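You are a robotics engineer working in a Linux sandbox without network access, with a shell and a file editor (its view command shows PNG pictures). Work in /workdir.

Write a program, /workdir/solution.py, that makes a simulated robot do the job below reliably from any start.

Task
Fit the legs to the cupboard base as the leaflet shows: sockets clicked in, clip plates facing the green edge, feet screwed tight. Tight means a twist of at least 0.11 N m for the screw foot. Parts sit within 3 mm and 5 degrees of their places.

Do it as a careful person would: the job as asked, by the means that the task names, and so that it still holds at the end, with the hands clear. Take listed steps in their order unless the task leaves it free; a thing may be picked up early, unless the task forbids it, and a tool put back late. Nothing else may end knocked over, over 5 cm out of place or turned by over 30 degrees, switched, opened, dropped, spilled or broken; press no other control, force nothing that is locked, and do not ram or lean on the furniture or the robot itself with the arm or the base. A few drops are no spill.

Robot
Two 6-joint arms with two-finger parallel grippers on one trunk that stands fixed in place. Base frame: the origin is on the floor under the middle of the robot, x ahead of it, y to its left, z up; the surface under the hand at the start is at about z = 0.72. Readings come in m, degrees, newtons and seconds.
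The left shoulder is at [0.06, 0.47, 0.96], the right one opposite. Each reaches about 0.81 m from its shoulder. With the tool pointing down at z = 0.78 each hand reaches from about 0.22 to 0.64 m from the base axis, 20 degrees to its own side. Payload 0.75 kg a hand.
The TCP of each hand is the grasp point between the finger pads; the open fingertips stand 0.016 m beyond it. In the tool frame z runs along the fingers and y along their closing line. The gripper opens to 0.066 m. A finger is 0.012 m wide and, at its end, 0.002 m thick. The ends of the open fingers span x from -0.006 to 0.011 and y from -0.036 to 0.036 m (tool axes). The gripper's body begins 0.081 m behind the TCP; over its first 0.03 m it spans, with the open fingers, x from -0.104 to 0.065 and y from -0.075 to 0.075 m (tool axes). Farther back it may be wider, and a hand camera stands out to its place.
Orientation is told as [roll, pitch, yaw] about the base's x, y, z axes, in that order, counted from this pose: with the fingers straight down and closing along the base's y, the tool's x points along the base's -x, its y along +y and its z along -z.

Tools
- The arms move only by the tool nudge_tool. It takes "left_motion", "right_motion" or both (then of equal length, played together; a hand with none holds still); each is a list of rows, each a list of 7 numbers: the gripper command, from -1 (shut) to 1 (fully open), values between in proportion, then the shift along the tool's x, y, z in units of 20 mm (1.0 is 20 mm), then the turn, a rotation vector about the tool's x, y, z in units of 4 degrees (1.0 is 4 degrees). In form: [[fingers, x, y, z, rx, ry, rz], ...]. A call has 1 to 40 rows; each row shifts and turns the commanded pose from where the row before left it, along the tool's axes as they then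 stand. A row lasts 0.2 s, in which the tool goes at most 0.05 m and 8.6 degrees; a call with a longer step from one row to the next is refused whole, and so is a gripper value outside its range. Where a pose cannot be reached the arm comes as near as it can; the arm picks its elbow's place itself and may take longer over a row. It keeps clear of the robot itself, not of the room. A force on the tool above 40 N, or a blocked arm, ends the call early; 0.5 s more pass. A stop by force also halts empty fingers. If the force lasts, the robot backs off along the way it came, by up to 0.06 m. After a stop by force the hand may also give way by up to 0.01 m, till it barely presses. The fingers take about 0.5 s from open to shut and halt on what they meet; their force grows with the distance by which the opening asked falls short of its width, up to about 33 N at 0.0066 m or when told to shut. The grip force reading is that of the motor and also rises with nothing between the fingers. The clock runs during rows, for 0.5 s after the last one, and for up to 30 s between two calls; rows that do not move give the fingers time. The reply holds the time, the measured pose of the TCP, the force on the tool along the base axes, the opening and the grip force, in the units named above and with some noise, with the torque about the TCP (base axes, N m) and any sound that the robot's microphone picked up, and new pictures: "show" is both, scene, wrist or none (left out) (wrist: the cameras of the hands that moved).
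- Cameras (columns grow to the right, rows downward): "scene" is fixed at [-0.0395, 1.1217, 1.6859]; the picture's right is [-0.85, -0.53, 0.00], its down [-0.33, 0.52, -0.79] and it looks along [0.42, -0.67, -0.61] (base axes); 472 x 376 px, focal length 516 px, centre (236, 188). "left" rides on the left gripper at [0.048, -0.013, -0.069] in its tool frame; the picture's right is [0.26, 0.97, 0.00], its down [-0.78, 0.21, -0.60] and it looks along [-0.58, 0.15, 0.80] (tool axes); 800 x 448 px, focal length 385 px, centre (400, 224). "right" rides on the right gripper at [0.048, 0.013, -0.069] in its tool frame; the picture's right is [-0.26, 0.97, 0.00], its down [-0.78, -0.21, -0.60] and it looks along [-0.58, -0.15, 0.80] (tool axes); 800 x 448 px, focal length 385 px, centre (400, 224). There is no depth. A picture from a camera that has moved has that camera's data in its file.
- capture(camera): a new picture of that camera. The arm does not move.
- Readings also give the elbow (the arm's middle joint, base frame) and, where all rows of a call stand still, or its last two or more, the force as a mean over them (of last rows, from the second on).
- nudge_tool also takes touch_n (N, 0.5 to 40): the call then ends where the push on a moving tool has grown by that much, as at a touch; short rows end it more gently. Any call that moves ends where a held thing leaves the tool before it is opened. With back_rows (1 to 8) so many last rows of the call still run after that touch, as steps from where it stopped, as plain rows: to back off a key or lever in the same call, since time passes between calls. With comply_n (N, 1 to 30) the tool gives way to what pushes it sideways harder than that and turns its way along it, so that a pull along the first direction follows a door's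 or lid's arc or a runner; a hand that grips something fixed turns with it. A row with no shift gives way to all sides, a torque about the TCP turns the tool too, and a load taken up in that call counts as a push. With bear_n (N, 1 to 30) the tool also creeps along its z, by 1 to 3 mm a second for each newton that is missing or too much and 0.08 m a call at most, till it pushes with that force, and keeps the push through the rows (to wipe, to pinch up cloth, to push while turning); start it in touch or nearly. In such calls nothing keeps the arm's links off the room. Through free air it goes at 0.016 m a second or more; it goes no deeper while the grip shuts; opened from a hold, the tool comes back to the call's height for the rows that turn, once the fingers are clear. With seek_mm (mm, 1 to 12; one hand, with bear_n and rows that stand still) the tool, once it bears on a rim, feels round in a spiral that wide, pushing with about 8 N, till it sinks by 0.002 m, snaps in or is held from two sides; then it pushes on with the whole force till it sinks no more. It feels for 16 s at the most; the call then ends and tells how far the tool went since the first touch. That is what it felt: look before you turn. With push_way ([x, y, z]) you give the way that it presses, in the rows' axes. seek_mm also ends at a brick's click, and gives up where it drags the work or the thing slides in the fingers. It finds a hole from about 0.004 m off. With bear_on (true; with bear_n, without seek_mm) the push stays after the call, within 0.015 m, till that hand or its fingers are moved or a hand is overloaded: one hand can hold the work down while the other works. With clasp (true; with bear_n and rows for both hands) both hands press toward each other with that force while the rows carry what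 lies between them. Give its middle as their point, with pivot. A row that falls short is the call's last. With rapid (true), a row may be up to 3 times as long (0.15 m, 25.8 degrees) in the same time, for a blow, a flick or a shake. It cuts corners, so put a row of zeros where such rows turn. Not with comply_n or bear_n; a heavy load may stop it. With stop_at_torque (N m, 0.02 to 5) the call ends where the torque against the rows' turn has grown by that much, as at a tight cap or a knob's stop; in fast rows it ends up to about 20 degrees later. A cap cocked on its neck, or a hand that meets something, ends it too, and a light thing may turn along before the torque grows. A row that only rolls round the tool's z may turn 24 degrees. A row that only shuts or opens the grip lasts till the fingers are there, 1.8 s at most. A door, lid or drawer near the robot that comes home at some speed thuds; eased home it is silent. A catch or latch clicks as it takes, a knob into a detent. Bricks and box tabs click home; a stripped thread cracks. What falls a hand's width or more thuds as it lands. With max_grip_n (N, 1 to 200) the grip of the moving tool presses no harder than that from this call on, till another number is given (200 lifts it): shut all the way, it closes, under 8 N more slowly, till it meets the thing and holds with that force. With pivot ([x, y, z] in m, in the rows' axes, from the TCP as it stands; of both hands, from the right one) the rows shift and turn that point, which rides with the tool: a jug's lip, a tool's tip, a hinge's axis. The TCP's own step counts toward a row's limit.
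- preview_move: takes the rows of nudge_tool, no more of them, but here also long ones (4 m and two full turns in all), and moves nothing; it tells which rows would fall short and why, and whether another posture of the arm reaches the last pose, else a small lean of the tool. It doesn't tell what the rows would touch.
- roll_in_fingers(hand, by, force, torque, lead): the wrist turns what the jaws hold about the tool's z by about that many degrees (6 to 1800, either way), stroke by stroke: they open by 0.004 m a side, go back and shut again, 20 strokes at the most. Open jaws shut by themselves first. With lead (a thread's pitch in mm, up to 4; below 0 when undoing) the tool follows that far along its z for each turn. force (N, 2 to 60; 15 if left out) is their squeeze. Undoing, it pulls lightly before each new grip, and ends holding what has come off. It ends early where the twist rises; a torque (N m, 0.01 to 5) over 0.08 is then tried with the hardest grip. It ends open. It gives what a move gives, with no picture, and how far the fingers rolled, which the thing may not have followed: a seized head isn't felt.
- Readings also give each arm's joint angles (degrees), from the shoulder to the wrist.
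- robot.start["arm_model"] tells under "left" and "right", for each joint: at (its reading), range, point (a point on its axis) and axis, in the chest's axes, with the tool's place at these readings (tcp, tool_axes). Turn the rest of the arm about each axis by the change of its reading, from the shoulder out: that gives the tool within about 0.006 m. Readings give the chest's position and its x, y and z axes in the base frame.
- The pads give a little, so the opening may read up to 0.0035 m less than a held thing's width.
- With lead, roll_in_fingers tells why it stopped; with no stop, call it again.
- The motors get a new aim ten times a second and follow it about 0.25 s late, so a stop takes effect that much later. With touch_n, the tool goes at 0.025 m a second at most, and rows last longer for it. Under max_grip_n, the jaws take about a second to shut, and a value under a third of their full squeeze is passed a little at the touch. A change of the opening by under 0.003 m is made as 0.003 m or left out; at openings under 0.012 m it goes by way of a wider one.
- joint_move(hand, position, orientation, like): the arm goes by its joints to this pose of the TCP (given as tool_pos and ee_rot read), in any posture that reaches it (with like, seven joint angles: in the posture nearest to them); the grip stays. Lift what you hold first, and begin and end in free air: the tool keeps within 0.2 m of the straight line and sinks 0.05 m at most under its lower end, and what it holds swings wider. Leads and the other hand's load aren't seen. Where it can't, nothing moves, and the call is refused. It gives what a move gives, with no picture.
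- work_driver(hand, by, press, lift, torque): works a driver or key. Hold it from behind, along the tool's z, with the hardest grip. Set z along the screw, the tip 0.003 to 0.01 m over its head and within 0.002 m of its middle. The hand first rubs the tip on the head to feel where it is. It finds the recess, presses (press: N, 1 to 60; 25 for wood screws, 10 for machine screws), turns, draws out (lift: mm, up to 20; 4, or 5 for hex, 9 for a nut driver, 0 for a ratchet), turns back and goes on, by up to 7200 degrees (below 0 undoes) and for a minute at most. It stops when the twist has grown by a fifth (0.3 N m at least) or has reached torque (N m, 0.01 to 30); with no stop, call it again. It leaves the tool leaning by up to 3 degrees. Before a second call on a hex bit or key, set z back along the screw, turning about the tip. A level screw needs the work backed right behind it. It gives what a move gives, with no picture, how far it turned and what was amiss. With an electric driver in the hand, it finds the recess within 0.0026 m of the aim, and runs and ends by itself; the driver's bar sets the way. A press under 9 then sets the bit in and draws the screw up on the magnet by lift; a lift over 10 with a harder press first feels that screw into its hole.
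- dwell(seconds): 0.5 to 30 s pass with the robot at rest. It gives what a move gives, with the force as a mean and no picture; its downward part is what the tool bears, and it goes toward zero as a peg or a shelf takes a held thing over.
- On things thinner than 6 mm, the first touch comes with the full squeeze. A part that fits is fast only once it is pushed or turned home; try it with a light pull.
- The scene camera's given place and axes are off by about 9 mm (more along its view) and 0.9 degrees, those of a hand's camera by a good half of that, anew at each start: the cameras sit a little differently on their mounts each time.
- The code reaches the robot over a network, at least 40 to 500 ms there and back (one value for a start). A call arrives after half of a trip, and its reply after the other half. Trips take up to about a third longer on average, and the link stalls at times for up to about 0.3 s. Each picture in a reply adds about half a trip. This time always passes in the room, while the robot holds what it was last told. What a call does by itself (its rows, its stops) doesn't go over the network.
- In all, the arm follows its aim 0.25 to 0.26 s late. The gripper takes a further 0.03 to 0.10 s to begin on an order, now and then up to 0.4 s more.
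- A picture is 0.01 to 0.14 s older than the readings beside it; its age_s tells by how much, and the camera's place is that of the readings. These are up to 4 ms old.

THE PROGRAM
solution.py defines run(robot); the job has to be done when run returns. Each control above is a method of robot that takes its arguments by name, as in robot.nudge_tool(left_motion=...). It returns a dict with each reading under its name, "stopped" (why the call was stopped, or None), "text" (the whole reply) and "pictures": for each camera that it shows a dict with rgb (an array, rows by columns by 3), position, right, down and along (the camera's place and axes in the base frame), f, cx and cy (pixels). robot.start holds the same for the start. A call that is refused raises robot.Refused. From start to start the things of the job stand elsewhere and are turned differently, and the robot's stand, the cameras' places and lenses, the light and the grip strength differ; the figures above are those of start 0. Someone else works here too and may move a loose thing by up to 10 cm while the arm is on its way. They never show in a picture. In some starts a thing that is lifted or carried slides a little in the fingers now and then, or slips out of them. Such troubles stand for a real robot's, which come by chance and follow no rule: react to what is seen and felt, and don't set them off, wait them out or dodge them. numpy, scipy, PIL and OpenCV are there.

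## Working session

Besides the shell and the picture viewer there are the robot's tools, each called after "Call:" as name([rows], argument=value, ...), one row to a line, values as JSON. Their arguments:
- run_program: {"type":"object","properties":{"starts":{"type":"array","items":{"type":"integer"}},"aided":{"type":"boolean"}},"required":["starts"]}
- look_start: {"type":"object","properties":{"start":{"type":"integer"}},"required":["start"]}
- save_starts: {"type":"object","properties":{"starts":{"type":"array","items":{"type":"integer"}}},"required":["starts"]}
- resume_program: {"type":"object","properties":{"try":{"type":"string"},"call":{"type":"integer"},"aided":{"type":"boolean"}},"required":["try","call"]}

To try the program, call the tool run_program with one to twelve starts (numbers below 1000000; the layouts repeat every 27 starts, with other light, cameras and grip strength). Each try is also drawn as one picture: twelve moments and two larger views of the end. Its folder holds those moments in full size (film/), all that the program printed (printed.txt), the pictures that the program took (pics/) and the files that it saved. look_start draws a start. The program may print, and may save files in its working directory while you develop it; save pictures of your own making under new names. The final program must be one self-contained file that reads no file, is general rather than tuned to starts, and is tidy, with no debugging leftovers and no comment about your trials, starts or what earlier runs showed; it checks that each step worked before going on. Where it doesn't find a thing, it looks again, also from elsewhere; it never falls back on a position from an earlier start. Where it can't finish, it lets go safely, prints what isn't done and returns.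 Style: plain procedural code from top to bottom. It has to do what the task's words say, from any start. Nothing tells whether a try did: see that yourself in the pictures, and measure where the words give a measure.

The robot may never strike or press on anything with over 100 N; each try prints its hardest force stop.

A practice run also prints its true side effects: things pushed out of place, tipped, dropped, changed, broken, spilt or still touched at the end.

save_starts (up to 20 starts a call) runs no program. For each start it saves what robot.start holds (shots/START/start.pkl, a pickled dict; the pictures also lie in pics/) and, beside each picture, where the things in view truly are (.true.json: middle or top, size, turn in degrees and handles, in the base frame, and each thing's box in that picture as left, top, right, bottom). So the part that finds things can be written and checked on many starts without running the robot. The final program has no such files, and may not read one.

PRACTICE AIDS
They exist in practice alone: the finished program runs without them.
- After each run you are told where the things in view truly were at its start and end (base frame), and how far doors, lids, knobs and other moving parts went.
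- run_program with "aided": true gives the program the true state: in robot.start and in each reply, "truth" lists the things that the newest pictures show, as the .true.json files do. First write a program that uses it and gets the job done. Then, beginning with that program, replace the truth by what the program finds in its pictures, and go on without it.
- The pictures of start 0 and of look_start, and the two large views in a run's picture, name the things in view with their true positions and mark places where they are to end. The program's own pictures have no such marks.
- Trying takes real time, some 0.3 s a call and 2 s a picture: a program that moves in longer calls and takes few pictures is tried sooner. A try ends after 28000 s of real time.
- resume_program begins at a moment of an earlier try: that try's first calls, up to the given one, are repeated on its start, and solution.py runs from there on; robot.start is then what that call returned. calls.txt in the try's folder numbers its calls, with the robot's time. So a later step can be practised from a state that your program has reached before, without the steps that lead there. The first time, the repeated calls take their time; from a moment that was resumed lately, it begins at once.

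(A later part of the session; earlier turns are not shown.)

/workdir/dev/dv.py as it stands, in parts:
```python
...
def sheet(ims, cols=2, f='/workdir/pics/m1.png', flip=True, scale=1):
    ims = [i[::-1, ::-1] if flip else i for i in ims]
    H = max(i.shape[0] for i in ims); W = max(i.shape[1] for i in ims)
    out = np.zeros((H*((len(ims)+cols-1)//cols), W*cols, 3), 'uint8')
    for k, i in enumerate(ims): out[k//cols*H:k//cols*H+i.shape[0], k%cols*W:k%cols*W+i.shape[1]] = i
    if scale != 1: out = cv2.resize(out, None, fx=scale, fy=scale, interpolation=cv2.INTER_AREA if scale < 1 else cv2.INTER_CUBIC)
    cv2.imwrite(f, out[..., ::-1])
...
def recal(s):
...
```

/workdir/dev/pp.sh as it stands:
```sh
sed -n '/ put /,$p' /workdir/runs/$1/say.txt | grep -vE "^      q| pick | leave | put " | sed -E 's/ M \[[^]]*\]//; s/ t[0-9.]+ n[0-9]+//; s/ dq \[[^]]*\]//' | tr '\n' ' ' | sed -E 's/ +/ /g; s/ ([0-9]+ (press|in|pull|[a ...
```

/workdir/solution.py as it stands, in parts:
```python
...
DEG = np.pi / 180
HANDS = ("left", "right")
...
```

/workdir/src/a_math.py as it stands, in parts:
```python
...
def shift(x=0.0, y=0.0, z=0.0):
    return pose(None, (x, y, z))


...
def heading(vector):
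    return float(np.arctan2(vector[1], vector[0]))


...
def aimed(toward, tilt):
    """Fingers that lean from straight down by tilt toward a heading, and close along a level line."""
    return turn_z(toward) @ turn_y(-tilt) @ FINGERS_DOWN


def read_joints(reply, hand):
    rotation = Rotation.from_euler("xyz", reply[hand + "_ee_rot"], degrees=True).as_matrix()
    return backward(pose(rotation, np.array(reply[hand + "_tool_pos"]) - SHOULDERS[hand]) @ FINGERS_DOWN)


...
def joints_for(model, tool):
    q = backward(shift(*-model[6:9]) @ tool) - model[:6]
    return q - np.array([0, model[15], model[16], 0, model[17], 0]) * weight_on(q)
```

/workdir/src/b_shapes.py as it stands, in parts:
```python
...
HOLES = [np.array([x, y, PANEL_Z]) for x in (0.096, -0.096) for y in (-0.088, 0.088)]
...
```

View /workdir/pics/m1.png

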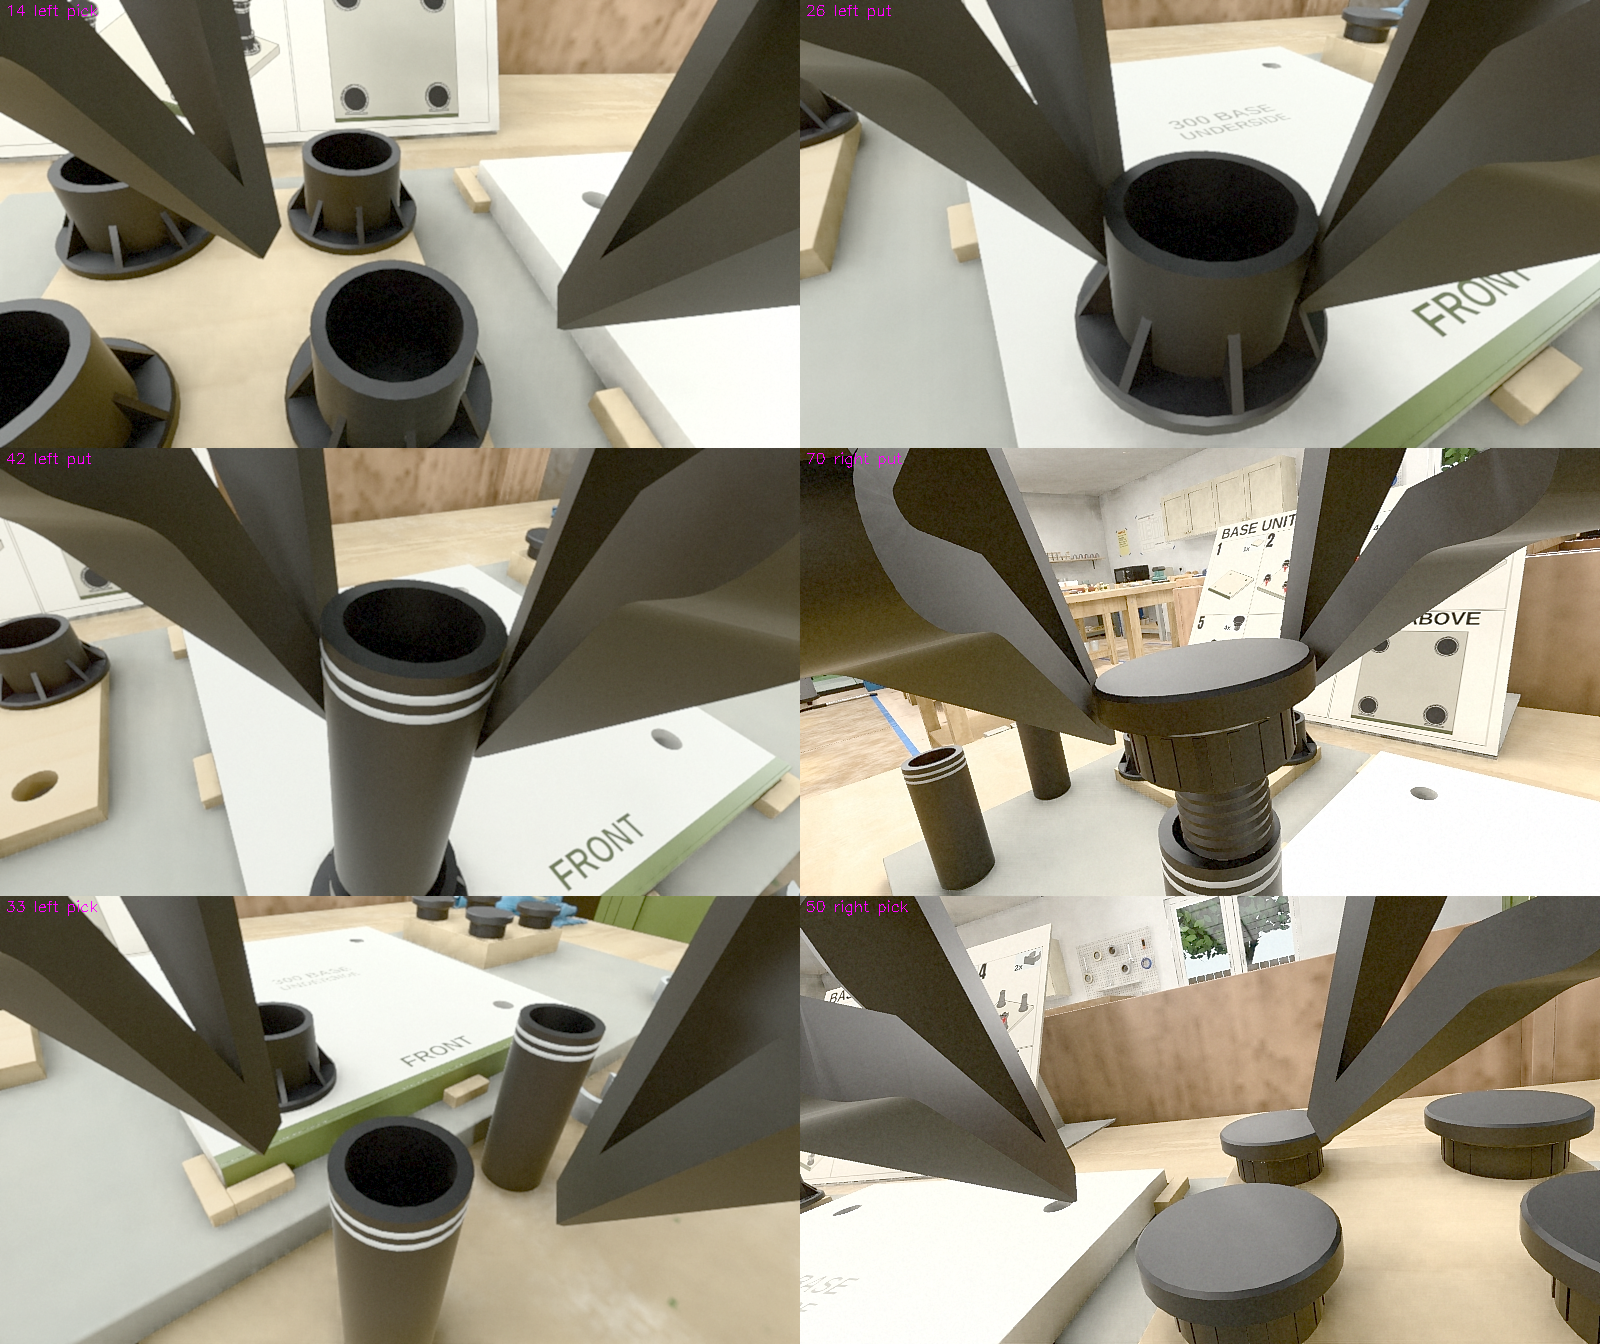

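```bash
cd /workdir/dev; python - <<'E'
from dv import *
s=pickle.load(open(sorted(glob.glob('/workdir/shots/*/start.pkl'))[0],'rb'))
for h in HANDS:
    print(h,[ (j['at'],j['range']) for j in s['arm_model'][h]['joints']] if 'joints' in s['arm_model'][h] else s['arm_model'][h])
    print(s[h+'_joint angles'], read_joints(s,h)/DEG)
for s_,leg in ((4,1),(18,0),(3,1)):
    S=recal(s_)
    for h in HANDS:
        print(s_,h,S[h]['model'][:6]/DEG,S[h]['model'][6:9])
        for tilt in range(35,70,5):
            p=HOLES[leg]+[0,0,.024]; T=shift(*p)@aimed(heading(p-S[h]['model'][6:9]),tilt*DEG)@shift(*-PAD)
            print('   ',tilt,(joints_for(S[h]['model'],T)/DEG).round(1))
E
```

```text
left {'at': [2.63, -14.02, 0.0, 103.03, 0.06, 91.53, 2.54], 'range': [[-175.0, 175.0], [-104.0, 70.0], [0.0, 0.0], [2.0, 178.0], [-175.0, 175.0], [-105.0, 126.0], [-175.0, 175.0]], 'point': [[0.06, 0.47, -0.0481], [0.06, 0.47, 0.0], [0.06, 0.47, 0.0], [0.0451, 0.4707, 0.3055], [0.2449, 0.4615, 0.3089], [0.3448, 0.4569, 0.3107], [0.3438, 0.4568, 0.2059]], 'axis': [[0.0, 0.0, -1.0], [0.0459, 0.9989, 0.0], [0.0, 0.0, 0.0], [0.0459, 0.9989, 0.0], [-0.9988, 0.0459, -0.0172], [0.0459, 0.9989, -0.001], [0.0094, 0.0006, 1.0]], 'slides': [False, False, False, False, False, False, False], 'tcp': [0.343, 0.4568, 0.1109], 'tool_axes': [[-1.0, 0.0009, 0.0086], [0.0009, 1.0, -0.0006], [-0.0086, -0.0006, -1.0]]}
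[2.6, -14.0, 0.0, 103.0, 0.1, 91.5, 2.5] [ -2.674 -14.002 103.067  -0.022  91.435  -2.574]
right {'at': [63.55, 34.41, 0.0, 51.48, -0.04, 94.94, 63.53], 'range': [[-175.0, 175.0], [-104.0, 70.0], [0.0, 0.0], [2.0, 178.0], [-175.0, 175.0], [-105.0, 126.0], [-175.0, 175.0]], 'point': [[0.06, -0.47, -0.048], [0.06, -0.47, 0.0], [0.06, -0.47, 0.0], [0.1574, -0.2742, 0.2138], [0.2463, -0.0956, 0.2282], [0.2907, -0.0063, 0.2353], [0.2901, -0.0077, 0.1306]], 'axis': [[0.0, 0.0, 1.0], [-0.8953, 0.4454, 0.0], [0.0, 0.0, 0.0], [-0.8953, 0.4454, 0.0], [0.4443, 0.893, 0.0716], [-0.8953, 0.4455, -0.0007], [-0.0058, -0.0133, -0.9999]], 'slides': [False, False, False, False, False, False, False], 'tcp': [0.2896, -0.009, 0.0356], 'tool_axes': [[-1.0, 0.0005, 0.005], [0.0004, 0.9999, -0.0133], [-0.005, -0.0133, -0.9999]]}
[63.5, 34.4, 0.0, 51.5, 0.0, 94.9, 63.5] [63.548 34.314 51.68  -0.087 94.856 63.639]
4 left [-0.469 -0.064 -0.193  1.461 -0.422  0.486] [-0.481  0.558  0.961]
    35 [-38.7  79.6  11.3  -1.5  54.5  -0.5]
    40 [-38.7  80.7  11.3  -1.5  48.5  -0.5]
    45 [-38.7  74.8  25.5  -1.5  35.1  -0.5]
    50 [-38.7  70.1  37.8  -1.5  22.6  -0.5]
    55 [-38.7  68.   45.   -1.5  12.5  -0.5]
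    60 [-38.7  67.1  49.9  -1.5   3.4  -0.5]
    65 [ -38.7   67.2   53.3 -181.5    5.8  179.5]
4 right [ 0.334  0.064  0.352 -0.854 -2.851 -0.21 ] [-0.486 -0.379  0.962]
    35 [38.4 79.6 10.7  0.9 56.8  0.2]
    40 [38.4 80.7 10.7  0.9 50.8  0.2]
    45 [38.4 77.  20.5  0.9 39.7  0.2]
    50 [38.4 71.1 35.1  0.9 25.9  0.2]
    55 [38.4 68.8 42.7  0.9 15.6  0.2]
    60 [38.4 67.9 47.8  0.9  6.4  0.2]
    65 [ 38.4  67.9  51.3 180.9   7.7 180.2]
18 left [-0.881  0.164 -0.25   2.614 -1.493  0.974] [-0.486  0.359  0.96 ]
    35 [-36.6  79.4  11.4  -2.6  55.6  -1. ]
    40 [-36.6  75.2  22.1  -2.6  44.2  -1. ]
    45 [-36.6  68.8  37.5  -2.6  30.2  -1. ]
    50 [-36.6  66.   45.8  -2.6  19.6  -1. ]
    55 [-36.6  64.7  51.6  -2.6  10.2  -1. ]
    60 [ -36.6   64.2   55.9 -182.6    1.5  179. ]
    65 [ -36.6   64.5   58.8 -182.6    9.7 -181. ]
18 right [-0.844 -0.411 -0.119  2.844  1.541 -4.439] [-0.476 -0.582  0.961]
    35 [41.7 80.1 11.1 -2.8 52.6  4.4]
    40 [41.7 81.1 11.1 -2.8 46.6  4.4]
    45 [41.7 82.3 11.1 -2.8 40.4  4.4]
    50 [41.7 76.1 26.2 -2.8 26.4  4.4]
    55 [41.7 72.3 36.8 -2.8 14.7  4.4]
    60 [41.7 70.9 43.  -2.8  5.   4.4]
    65 [  41.7   70.5   47.   177.2    0.6 -175.6]
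3 left [-0.277  0.059 -0.147  0.965 -2.242 -1.131] [-0.488  0.509  0.962]
    35 [-35.5  75.2  20.1  -1.   51.7   1.1]
    40 [-35.5  67.6  37.6  -1.   36.8   1.1]
    45 [-35.5  64.4  46.8  -1.   25.9   1.1]
    50 [-35.5  62.6  53.3  -1.   16.2   1.1]
    55 [-35.5  61.7  58.1  -1.    7.2   1.1]
    60 [-35.5  61.6  61.8 179.    5.7 181.1]
    65 [ -35.5   62.1   64.4 -181.    13.9  181.1]
3 right [ 0.578 -0.016 -0.036 -1.422  2.116  2.101] [-0.472 -0.429  0.961]
    35 [41.7 79.5 11.1  1.4 52.  -2.1]
    40 [41.7 80.5 11.1  1.4 46.  -2.1]
    45 [41.7 81.6 11.1  1.4 39.9 -2.1]
    50 [41.7 82.9 11.1  1.4 33.6 -2.1]
    55 [41.7 79.1 21.7  1.4 21.8 -2.1]
    60 [41.7 75.2 32.7  1.4  9.7 -2.1]
    65 [41.7 74.  38.3  1.4  0.2 -2.1]
```

```bash
cd /workdir/dev; for s in 0 2 3 5; do echo == $s; grep -vE "^      q" ../runs/010_start$s/say.txt | awk '/ in l /{p=1} / leave /{p=0} p' | head -26 | sed -E 's/ M \[[^]]*\]//; s/ t[0-9.]+ n[0-9]+//' | tr '\n' ' ' | sed -E 's/ +/ /g; s/ ([0-9]+ (press|in) [lr] )/\n\1/g' | cut -c1-250; echo; done
```

```text
== 0
21 in l [ 99.3 87. 794.4] F [-4.3, 1.2, 8.4] w 0.0376 33.3 tip [ 0.25 0.39 -3.03] lean 0.1 TRUE socket [ 96. 88. 774.] -99.0 1
22 press l [ 99.2 87.1 793.9] F [0.9, 0.0, 7.1] w 0.0376 32.7 tip [ 0.08 0.52 -3.52] lean 0.1 TRUE socket [ 96. 88. 773.] -99.0 1 F 6 dev [ 0.08 -0. -0.01 -0.13 0.06 0.05] dq [ 0.13 -0.89 -1. 0.12 -0.14 0.22]
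23 press l [ 98.2 87.8 792.8] F [4.8, -2.4, 12.0] w 0.0376 34.0 tip [-1.02 1.3 -4.61] lean 0.4 TRUE socket [ 95. 88. 772.] -99.0 3 F 12 dev [ 0.1 -0.09 0.07 -0.12 0.37 0.07] dq [ 0.2 -1.74 -1.47 0.16 -0.66 0.29]
24 press l [ 96.5 88.4 791.3] F [2.9, -1.2, 18.5] w 0.0376 33.0 tip [-3.16 2.1 -6.07] lean 1.0 TRUE socket [ 94. 89. 771.] -99.0 7 F 18 dev [ 0.09 -0.17 0.03 -0.14 1.08 0.01] dq [ 0.25 -2.61 -2. 0.17 -0.54 0.31]
25 press l [ 96.2 88.7 790.1] F [7.3, -3.3, 22.3] w 0.0376 33.1 tip [-3.38 2.43 -7.3 ] lean 0.9 TRUE socket [ 94. 89. 771.] -99.0 8 F 24 dev [ 0.04 -0.32 0.37 0.18 0.8 -0.47] dq [ 0.25 -3.59 -2.18 0.5 -0.86 -0.13]
26 press l [ 95.9 88.9 789.6] F [12.8, -4.7, 23.7] w 0.0376 32.7 tip [-3.81 2.54 -7.78] lean 1.0 TRUE socket [ 94. 89. 771.] -99.0 8 F 30 dev [ 0.08 -0.33 0.37 -0.01 0.93 -0.46] dq [ 0.32 -4.51 -2.5 0.64 -0.97 -0.37]
27 press l [ 95.4 88.8 789.1] F [5.9, -3.0, 3.4] w 0.0376 32.8 tip [-4.24 2.43 -8.29] lean 0.9
45 in l [ 98.1 86.2 839.4] F [1.3, -0.1, 5.6] w 0.0308 33.6 

== 2
21 in l [-97. 82.4 793.4] F [-3.4, 2.7, 9.0] w 0.0384 33.0 tip [ 0.46 -1.19 -3.58] lean 0.3 TRUE socket [-97. 89. 773.] -109.0 3
22 press l [-97.1 82.5 793.2] F [3.8, -4.6, 7.3] w 0.0384 32.7 tip [ 0.28 -1.1 -3.77] lean 0.3 TRUE socket [-97. 89. 773.] -109.0 3 F 6 dev [ 0.07 0.07 -0.11 -0.46 -0.11 0.51] dq [ 0.08 -1.09 -0.82 -0.37 -0.5 0.53]
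23 press l [-97.4 83. 792.2] F [5.5, -6.1, 10.2] w 0.0384 33.0 tip [-0.15 -0.54 -4.69] lean 0.3 TRUE socket [-97. 89. 772.] -108.0 4 F 12 dev [ 0.02 0.03 -0.05 -0.23 -0.01 -0.29] dq [ 0.08 -1.75 -1.26 -0.17 -0.97 0.08]
24 press l [-98.3 83.7 791.3] F [8.1, -7.3, 15.1] w 0.0384 32.7 tip [-1.19 0.44 -5.6 ] lean 0.4 TRUE socket [-98. 90. 771.] -109.0 7 F 18 dev [ 0.01 0.03 -0.13 -0.17 0.47 -0.43] dq [ 0.08 -2.44 -1.81 0.04 -0.9 -0.19]
25 press l [-98.4 84.1 791.1] F [11.8, -10.6, 21.9] w 0.0384 33.5 tip [-1.26 0.74 -5.8 ] lean 0.4 TRUE socket [-98. 90. 771.] -109.0 8 F 24 dev [ 0.04 -0.02 -0.03 -0.25 0.42 -0.15] dq [ 0.12 -3.26 -2.23 0.15 -0.93 -0.12]
26 press l [-98.5 84.2 790.8] F [7.9, -6.3, 26.5] w 0.0384 32.5 tip [-1.39 0.79 -6.09] lean 0.5 TRUE socket [-98. 90. 771.] -109.0 8 F 30 dev [ 0.09 -0.04 0.01 -0.41 0.4 0.01] dq [ 0.19 -3.96 -2.65 0.08 -1.1 -0. ]
27 press l [-98.8 84.1 790.5] F [-0.3, 0.1, -3.1] w 0.0384 33.1 tip [-1.87 0.78 -6.39] lean 0.6
46 in l [-89.2 76.5 860.1] F [-2.1, 3.9, 27.4] w 0.0311 33.6 

== 3
24 in l [-96.1 85.3 795.5] F [-5.4, 5.8, 7.9] w 0.0389 30.6 tip [ 3.72 -0.83 -0.2 ] lean 0.9 TRUE socket [-93. 90. 777.] -106.0 0
25 press l [-97.8 86.7 795.7] F [2.9, -3.2, 10.1] w 0.0389 29.8 tip [ 1.72 1.05 -0.03] lean 0.1 TRUE socket [-95. 92. 777.] -107.0 0 F 6 dev [ 0.1 0.24 -0.47 -0.06 0.21 0.27] dq [ 0.05 -0.9 -1.14 -0.23 -0.69 0.57]
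26 press l [-98.5 87.8 795.5] F [5.7, -5.2, 15.7] w 0.0389 30.0 tip [ 0.73 2.35 -0.19] lean 0.4 TRUE socket [-96. 93. 777.] -106.0 0 F 12 dev [ 0.08 0.17 -0.45 0.17 0.67 -0.22] dq [ 0.08 -1.67 -1.89 0.03 -0.78 0.29]
27 press l [-100. 89.3 795.7] F [10.8, -10.8, 22.3] w 0.0389 30.1 tip [-0.93 3.86 -0.05] lean 0.5 TRUE socket [-97. 94. 777.] -106.0 0 F 18 dev [ 0.16 -0.15 0.13 -0.28 0.5 0.04] dq [ 0.21 -2.76 -2.06 -0.21 -1.14 0.47]
28 press l [-100.2 89.6 795.7] F [10.8, -10.7, 26.5] w 0.0389 29.9 tip [-1. 4.19 -0.03] lean 0.5 TRUE socket [-97. 94. 777.] -106.0 0 F 24 dev [ 0.07 -0.2 0.23 0.25 0.44 -0.67] dq [ 0.21 -3.52 -2.35 0.1 -1.55 -0.18]
29 press l [-100.2 89.8 795.8] F [13.7, -11.8, 31.2] w 0.0389 29.8 tip [-1.1 4.46 0.05] lean 0.6 TRUE socket [-98. 94. 777.] -106.0 0 F 30 dev [ 0.12 -0.19 0.19 0.04 0.58 -0.17] dq [ 0.3 -4.25 -2.74 0.26 -1.79 -0.02]
30 press l [-100.7 90.3 795.2] F [1.5, -1.3, -1.0] w 0.0389 29.8 tip [-1.7 5.13 -0.47] lean 0.9
50 in l [-88.2 78.4 855.9] F [1.1, -2.9, 16.1] w 0.0281 30.0 

== 5
23 in l [-93.7 85.8 793.5] F [-0.3, 1.9, 6.9] w 0.0386 32.7 tip [ 1.27 -1.06 -2.71] lean 0.3 TRUE socket [-95. 88. 775.] -105.0 2
24 press l [-94.2 86.4 793. ] F [-1.8, 1.7, 6.1] w 0.0386 32.9 tip [ 0.67 -0.27 -3.18] lean 0.3 TRUE socket [-95. 88. 774.] -105.0 1 F 6 dev [-0.12 0.04 -0.17 0.1 0.39 -0.55] dq [-0.15 -1.32 -0.84 0.05 -0.15 -0.2 ]
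25 press l [-95.3 88.3 791. ] F [0.0, -2.6, 13.1] w 0.0386 32.3 tip [-0.86 1.56 -5.19] lean 0.9 TRUE socket [-96. 89. 772.] -104.0 3 F 12 dev [ 0.11 -0.24 0.3 -0.89 0.52 0.35] dq [ 0.01 -2.23 -0.98 -0.45 -0.68 0.43]
26 press l [-96.7 89.3 789.6] F [-1.8, 1.2, 18.1] w 0.0384 32.9 tip [-2.23 3.06 -6.5 ] lean 1.1 TRUE socket [-97. 90. 771.] -104.0 7 F 18 dev [-0.04 -0.34 0.37 -0.29 1.03 0.04] dq [-0.08 -3.19 -1.25 -0.2 -0.48 0.38]
27 press l [-96.5 89.8 788.8] F [3.1, -4.0, 25.2] w 0.0384 31.9 tip [-2.11 3.42 -7.31] lean 1.0 TRUE socket [-97. 90. 771.] -103.0 7 F 24 dev [-0.01 -0.43 0.56 -0.27 0.85 -0.24] dq [-0.07 -4.11 -1.34 0.18 -0.65 0.19]
28 press l [-96.2 89.7 788.3] F [4.1, -3.5, 25.5] w 0.0384 31.9 tip [-1.89 3.06 -7.79] lean 1.1 TRUE socket [-97. 90. 770.] -102.0 6 F 30 dev [ 0.12 -0.46 0.68 -0.88 0.58 0.16] dq [ 0.06 -4.96 -1.4 -0.23 -1.1 0.5 ]
29 press l [-96.3 89.5 787.7] F [4.6, -6.5, 0.8] w 0.0384 31.9 tip [-1.92 3.01 -8.48] lean 1.1
46 in l [-93.6 86.6 832.6] F [-0.3, -1.1, 8.9] w 0.0306 32.7 
```

```bash
cd /workdir/runs; for r in 010_start0 010_start2 010_start3 010_start5 008_start0 008_start3 008_start5; do echo == $r; grep -vE "^      q" $r/say.txt | grep -E "snap|TRUE socket|\('socket'" | cut -c1-330 | tail -12 | awk 'NR>0' | uniq | tail -7; done
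```

```text
== 010_start0
   TRUE socket [ 95.  88. 772.] -99.0 3
   TRUE socket [ 94.  89. 771.] -99.0 7
   TRUE socket [ 94.  89. 771.] -99.0 8
   TRUE socket [ 94.  89. 771.] -99.0 7
48 press l t112.6 n3 [ 94.3  89.5 831.8] F [-2.4, 0.6, 18.9] M [-0.17, -0.18, 0.03] w 0.0308 32.7   ['heard: snap']
   TRUE ('tube', array([ 94.,  90., 816.]), 35.0, 3) ('socket', array([ 95.,  88., 768.]), -98.0, 3)
   TRUE ('tube', array([ 96.,  89., 810.]), 35.0, 3) ('socket', array([ 97.,  88., 768.]), -97.0, 3)
== 010_start2
   TRUE socket [-97.  89. 773.] -109.0 3
   TRUE socket [-97.  89. 772.] -108.0 4
   TRUE socket [-98.  90. 771.] -109.0 7
   TRUE socket [-98.  90. 771.] -109.0 8
49 press l t116.1 n4 [-99.1  82.6 831.6] F [1.6, -1.4, 19.1] M [0.25, 0.35, 0.04] w 0.0308 33.0   ['heard: snap']
   TRUE ('tube', array([-98.,  89., 810.]), 101.0, 1) ('socket', array([-97.,  88., 768.]), -111.0, 1)
   TRUE ('tube', array([-98.,  89., 804.]), 101.0, 1) ('socket', array([-97.,  88., 768.]), -111.0, 1)
== 010_start3
   TRUE socket [-95.  92. 777.] -107.0 0
   TRUE socket [-96.  93. 777.] -106.0 0
   TRUE socket [-97.  94. 777.] -106.0 0
   TRUE socket [-98.  94. 777.] -106.0 0
   TRUE socket [-97.  84. 775.] -106.0 10
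   TRUE ('tube', array([-101.,   94.,  814.]), 15.0, 7) ('socket', array([-98.,  90., 770.]), -106.0, 7)
   TRUE ('tube', array([-101.,   94.,  807.]), 15.0, 7) ('socket', array([-98.,  90., 770.]), -106.0, 7)
== 010_start5
   TRUE socket [-96.  89. 772.] -104.0 3
   TRUE socket [-97.  90. 771.] -104.0 7
   TRUE socket [-97.  90. 771.] -103.0 7
   TRUE socket [-97.  90. 770.] -102.0 6
49 press l t110.1 n3 [-95.5  89.3 830.7] F [4.8, -4.3, 21.1] M [-0.15, -0.27, 0.02] w 0.0306 32.8   ['heard: snap']
   TRUE ('tube', array([-96.,  90., 808.]), -153.0, 2) ('socket', array([-96.,  89., 768.]), -103.0, 2)
   TRUE ('tube', array([-95.,  90., 806.]), -153.0, 2) ('socket', array([-95.,  89., 768.]), -103.0, 2)
== 008_start0
   TRUE socket [-95.  87. 782.] -109.0 3
   TRUE socket [-95.  87. 776.] -109.0 2
   TRUE socket [-94.  86. 771.] -110.0 8
   TRUE socket [-94.  87. 770.] -110.0 5
== 008_start3
   TRUE socket [-95.  92. 781.] -106.0 1
   TRUE socket [-96.  89. 769.] -104.0 2
   TRUE socket [-96.  88. 769.] -105.0 1
78 press r t195.9 n5 [-90.1  90.1 896.1] F [-5.2, -8.1, -1.9] M [0.08, -0.11, 0.02] w 0.0473 29.4 {'push_way': [0.5118392871171864, 0.02575887450949263, 0.8586949543041317], 'bear_n': 6, 'seek_mm': 4} stopped in row 5 (right hand): it sank and bears again, or is held from two sides; the commanded pose is now the measured one ['t
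== 008_start5
   TRUE socket [-98.  88. 780.] -106.0 0
   TRUE socket [-96.  87. 769.] -102.0 3
48 press l t136.7 n5 [-80.4  74.7 858.1] F [-0.7, 1.2, 2.1] M [-0.2, -0.03, -0.04] w 0.0299 33.1 {'push_way': [0.4190601512353726, -0.002020931207712965, 0.9079562244313544], 'bear_n': 25, 'seek_mm': 4} stopped in row 5 (left hand): it sank and bears again, or is held from two sides; the commanded pose is now the measured one ['
```

```bash
cd /workdir/dev; for s in 0 2 5; do echo == $s; grep -vE "^      q" ../runs/010_start$s/say.txt | awk '/held step/{n++} n>=2{print}' | grep -vE " put | leave " | head -30 | sed -E 's/ M \[[^]]*\]//; s/ t[0-9.]+ n[0-9]+//; s/ dq \[[^]]*\]//' | tr '\n' ' ' | sed -E 's/ +/ /g; s/ ([0-9]+ (press|in|pull) [lr] )/\n\1/g' | cut -c1-260; echo; done
```

```text
== 0
 held step [ 0.63 0.17 0.51 -0.67 -0.6 0.17] 122 161 middle [ 99.24 93.62 851.07] lean 2.0 TRUE tube [ 99. 93. 852.] 34.0 2 tip [-0.33 0.22 5.01] lean 0.2
45 in l [ 98.1 86.2 839.4] F [1.3, -0.1, 5.6] w 0.0308 33.6 tip [ 1.47 -1.2 -19.76] lean 0.4 TRUE tube [ 97. 86. 812.] 34.0 1
46 press l [ 93.9 89.2 833.7] F [-3.9, -0.2, 9.6] w 0.0308 32.9 tip [ -4.46 2.52 -25.51] lean 1.1 TRUE tube [ 93. 89. 806.] 34.0 3 F 6 dev [ 0.09 -0.23 0.07 -0.19 1.28 0.2 ]
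47 press l [ 94.5 89.3 832.1] F [4.2, -3.5, 14.9] w 0.0308 33.1 tip [ -3.52 2.09 -27.04] lean 0.7 TRUE tube [ 93. 89. 805.] 35.0 3 F 12 dev [ 0.09 -0.39 0.54 -0.09 0.49 -0.43]
48 press l [ 94.3 89.5 831.8] F [-2.4, 0.6, 18.9] w 0.0308 32.7 ['heard: snap'] tip [ -3.88 2.24 -27.42] lean 0.8 TRUE tube [ 93. 89. 805.] 35.0 3 F 18 dev [ 0.13 -0.39 0.51 -0.27 0.62 -0.24]
49 press l [ 94.7 89.9 832.1] F [3.0, -2.4, -1.7] w 0.0308 33.2 tip [ -3.58 2.44 -27.11] lean 0.9
50 pull l [ 94.7 90.5 842.9] F [-1.2, -1.1, -3.5] w 0.0308 33.2 TRUE ('tube', array([ 94., 90., 816.]), 35.0, 3) ('socket', array([ 95., 88., 768.]), -98.0, 3)
51 pull l [ 97.1 89.7 837.2] F [-2.5, 0.7, 1.6] w 0.0308 32.6 TRUE ('tube', array([ 96., 89., 810.]), 35.0, 3) ('socket', array([ 97., 88., 768.]), -97.0, 3) TRUE tube [ 98. 89. 805.] 31.0 2 

== 2
 held step [ 0.92 3.71 -0.98 0.81 1.41 -0.01] 101 246 middle [-95.1 92.4 850.59] lean 1.9 TRUE tube [-93. 94. 850.] 102.0 1 tip [-0.96 0.05 5.53] lean 0.1
46 in l [-89.2 76.5 860.1] F [-2.1, 3.9, 27.4] w 0.0311 33.6 tip [ 9.67 -9.64 2.3 ] lean 3.3 TRUE tube [-87. 82. 832.] 102.0 1
47 press l [-106.9 90.6 842.1] F [0.3, 0.1, 0.9] w 0.0311 33.1 tip [-14.61 10.37 -15.17] lean 3.9 TRUE tube [-104. 96. 815.] 102.0 10 F 6 dev [-0.17 -0.23 -0.26 -0.37 4.41 -0.15]
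48 press l [-100.8 84. 834.6] F [0.2, -0.9, 13.2] w 0.0311 33.1 tip [ -6.52 1.44 -23.04] lean 1.5 TRUE tube [-99. 90. 808.] 101.0 4 F 12 dev [-0.19 0.03 -0.35 -0.49 1.76 -0.32]
49 press l [-99.1 82.6 831.6] F [1.6, -1.4, 19.1] w 0.0308 33.0 ['heard: snap'] tip [ -3.68 -1.19 -26.15] lean 0.6 TRUE tube [-97. 88. 804.] 101.0 2 F 18 dev [-0.11 -0.28 0.49 -0.66 -0.17 -0.21]
50 press l [-99.1 82.2 831.4] F [2.6, -0.7, 0.1] w 0.0308 32.5 tip [ -3.59 -1.67 -26.35] lean 0.6
51 pull l [-99.9 82.8 837.1] F [0.6, -0.4, -3.9] w 0.0308 32.3 TRUE ('tube', array([-98., 89., 810.]), 101.0, 1) ('socket', array([-97., 88., 768.]), -111.0, 1)
52 pull l [-99.7 83. 831.2] F [0.9, -2.2, 10.6] w 0.0308 32.5 TRUE ('tube', array([-98., 89., 804.]), 101.0, 1) ('socket', array([-97., 88., 768.]), -111.0, 1) TRUE tube [-98. 88. 804.] 99.0 1 

== 5
 held step [-0.93 0.69 -0.26 0.36 -0.31 0.28] 157 163 middle [-93.32 88.88 850.27] lean 0.4 TRUE tube [-94. 89. 850.] -152.0 0 tip [1.77 0.58 5.45] lean 0.4
46 in l [-93.6 86.6 832.6] F [-0.3, -1.1, 8.9] w 0.0306 32.7 tip [ 2. -0.67 -24.14] lean 0.2 TRUE tube [-95. 88. 806.] -152.0 0
47 press l [-93.3 86.3 832.7] F [-0.7, -0.4, 8.9] w 0.0306 33.0 tip [ 2.46 -1.19 -24.06] lean 0.4 TRUE tube [-94. 88. 806.] -152.0 1 F 6 dev [ 0.04 0.06 -0.04 -0.21 -0.27 -0.14]
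48 press l [-94.6 88.1 831.8] F [6.3, -6.1, 15.8] w 0.0306 32.3 tip [ 0.5 1.14 -24.96] lean 0.5 TRUE tube [-95. 89. 806.] -153.0 1 F 12 dev [ 0.07 -0.08 0.05 -0.32 0.41 -0.23]
49 press l [-95.5 89.3 830.7] F [4.8, -4.3, 21.1] w 0.0306 32.8 ['heard: snap'] tip [ -0.79 2.46 -26.05] lean 0.9 TRUE tube [-96. 90. 804.] -153.0 2 F 18 dev [ 0.09 -0.2 0.17 -0.37 0.74 -0.53]
50 press l [-95.4 89.3 830.6] F [-3.9, 4.5, -1.7] w 0.0306 32.7 tip [ -0.76 2.62 -26.14] lean 1.0
51 pull l [-95.7 89. 834.4] F [0.0, -0.1, -3.8] w 0.0306 32.3 TRUE ('tube', array([-96., 90., 808.]), -153.0, 2) ('socket', array([-96., 89., 768.]), -103.0, 2)
52 pull l [-94.9 89.1 832. ] F [-2.5, 1.3, 2.7] w 0.0306 32.5 TRUE ('tube', array([-95., 90., 806.]), -153.0, 2) ('socket', array([-95., 89., 768.]), -103.0, 2) TRUE tube [-94. 89. 804.] -152.0 2 
```

```bash
cd /workdir/dev; python - <<'E'
from dv import *
L=pickle.load(open('/workdir/runs/008_start2/log.pkl','rb'))
ims=[]
for n,(x0,y0) in ((30,(250,100)),(46,(250,100))):
    im=np.asarray(L[n-1]['pictures']['left']['rgb'])[::-1,::-1]
    im=(255*(im/255.)**.45).astype('uint8')[150:448,230:630]
    ims.append(cv2.resize(im,None,fx=2,fy=2,interpolation=cv2.INTER_CUBIC))
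sheet(ims,flip=False)
E
```

```text
(no output)
```

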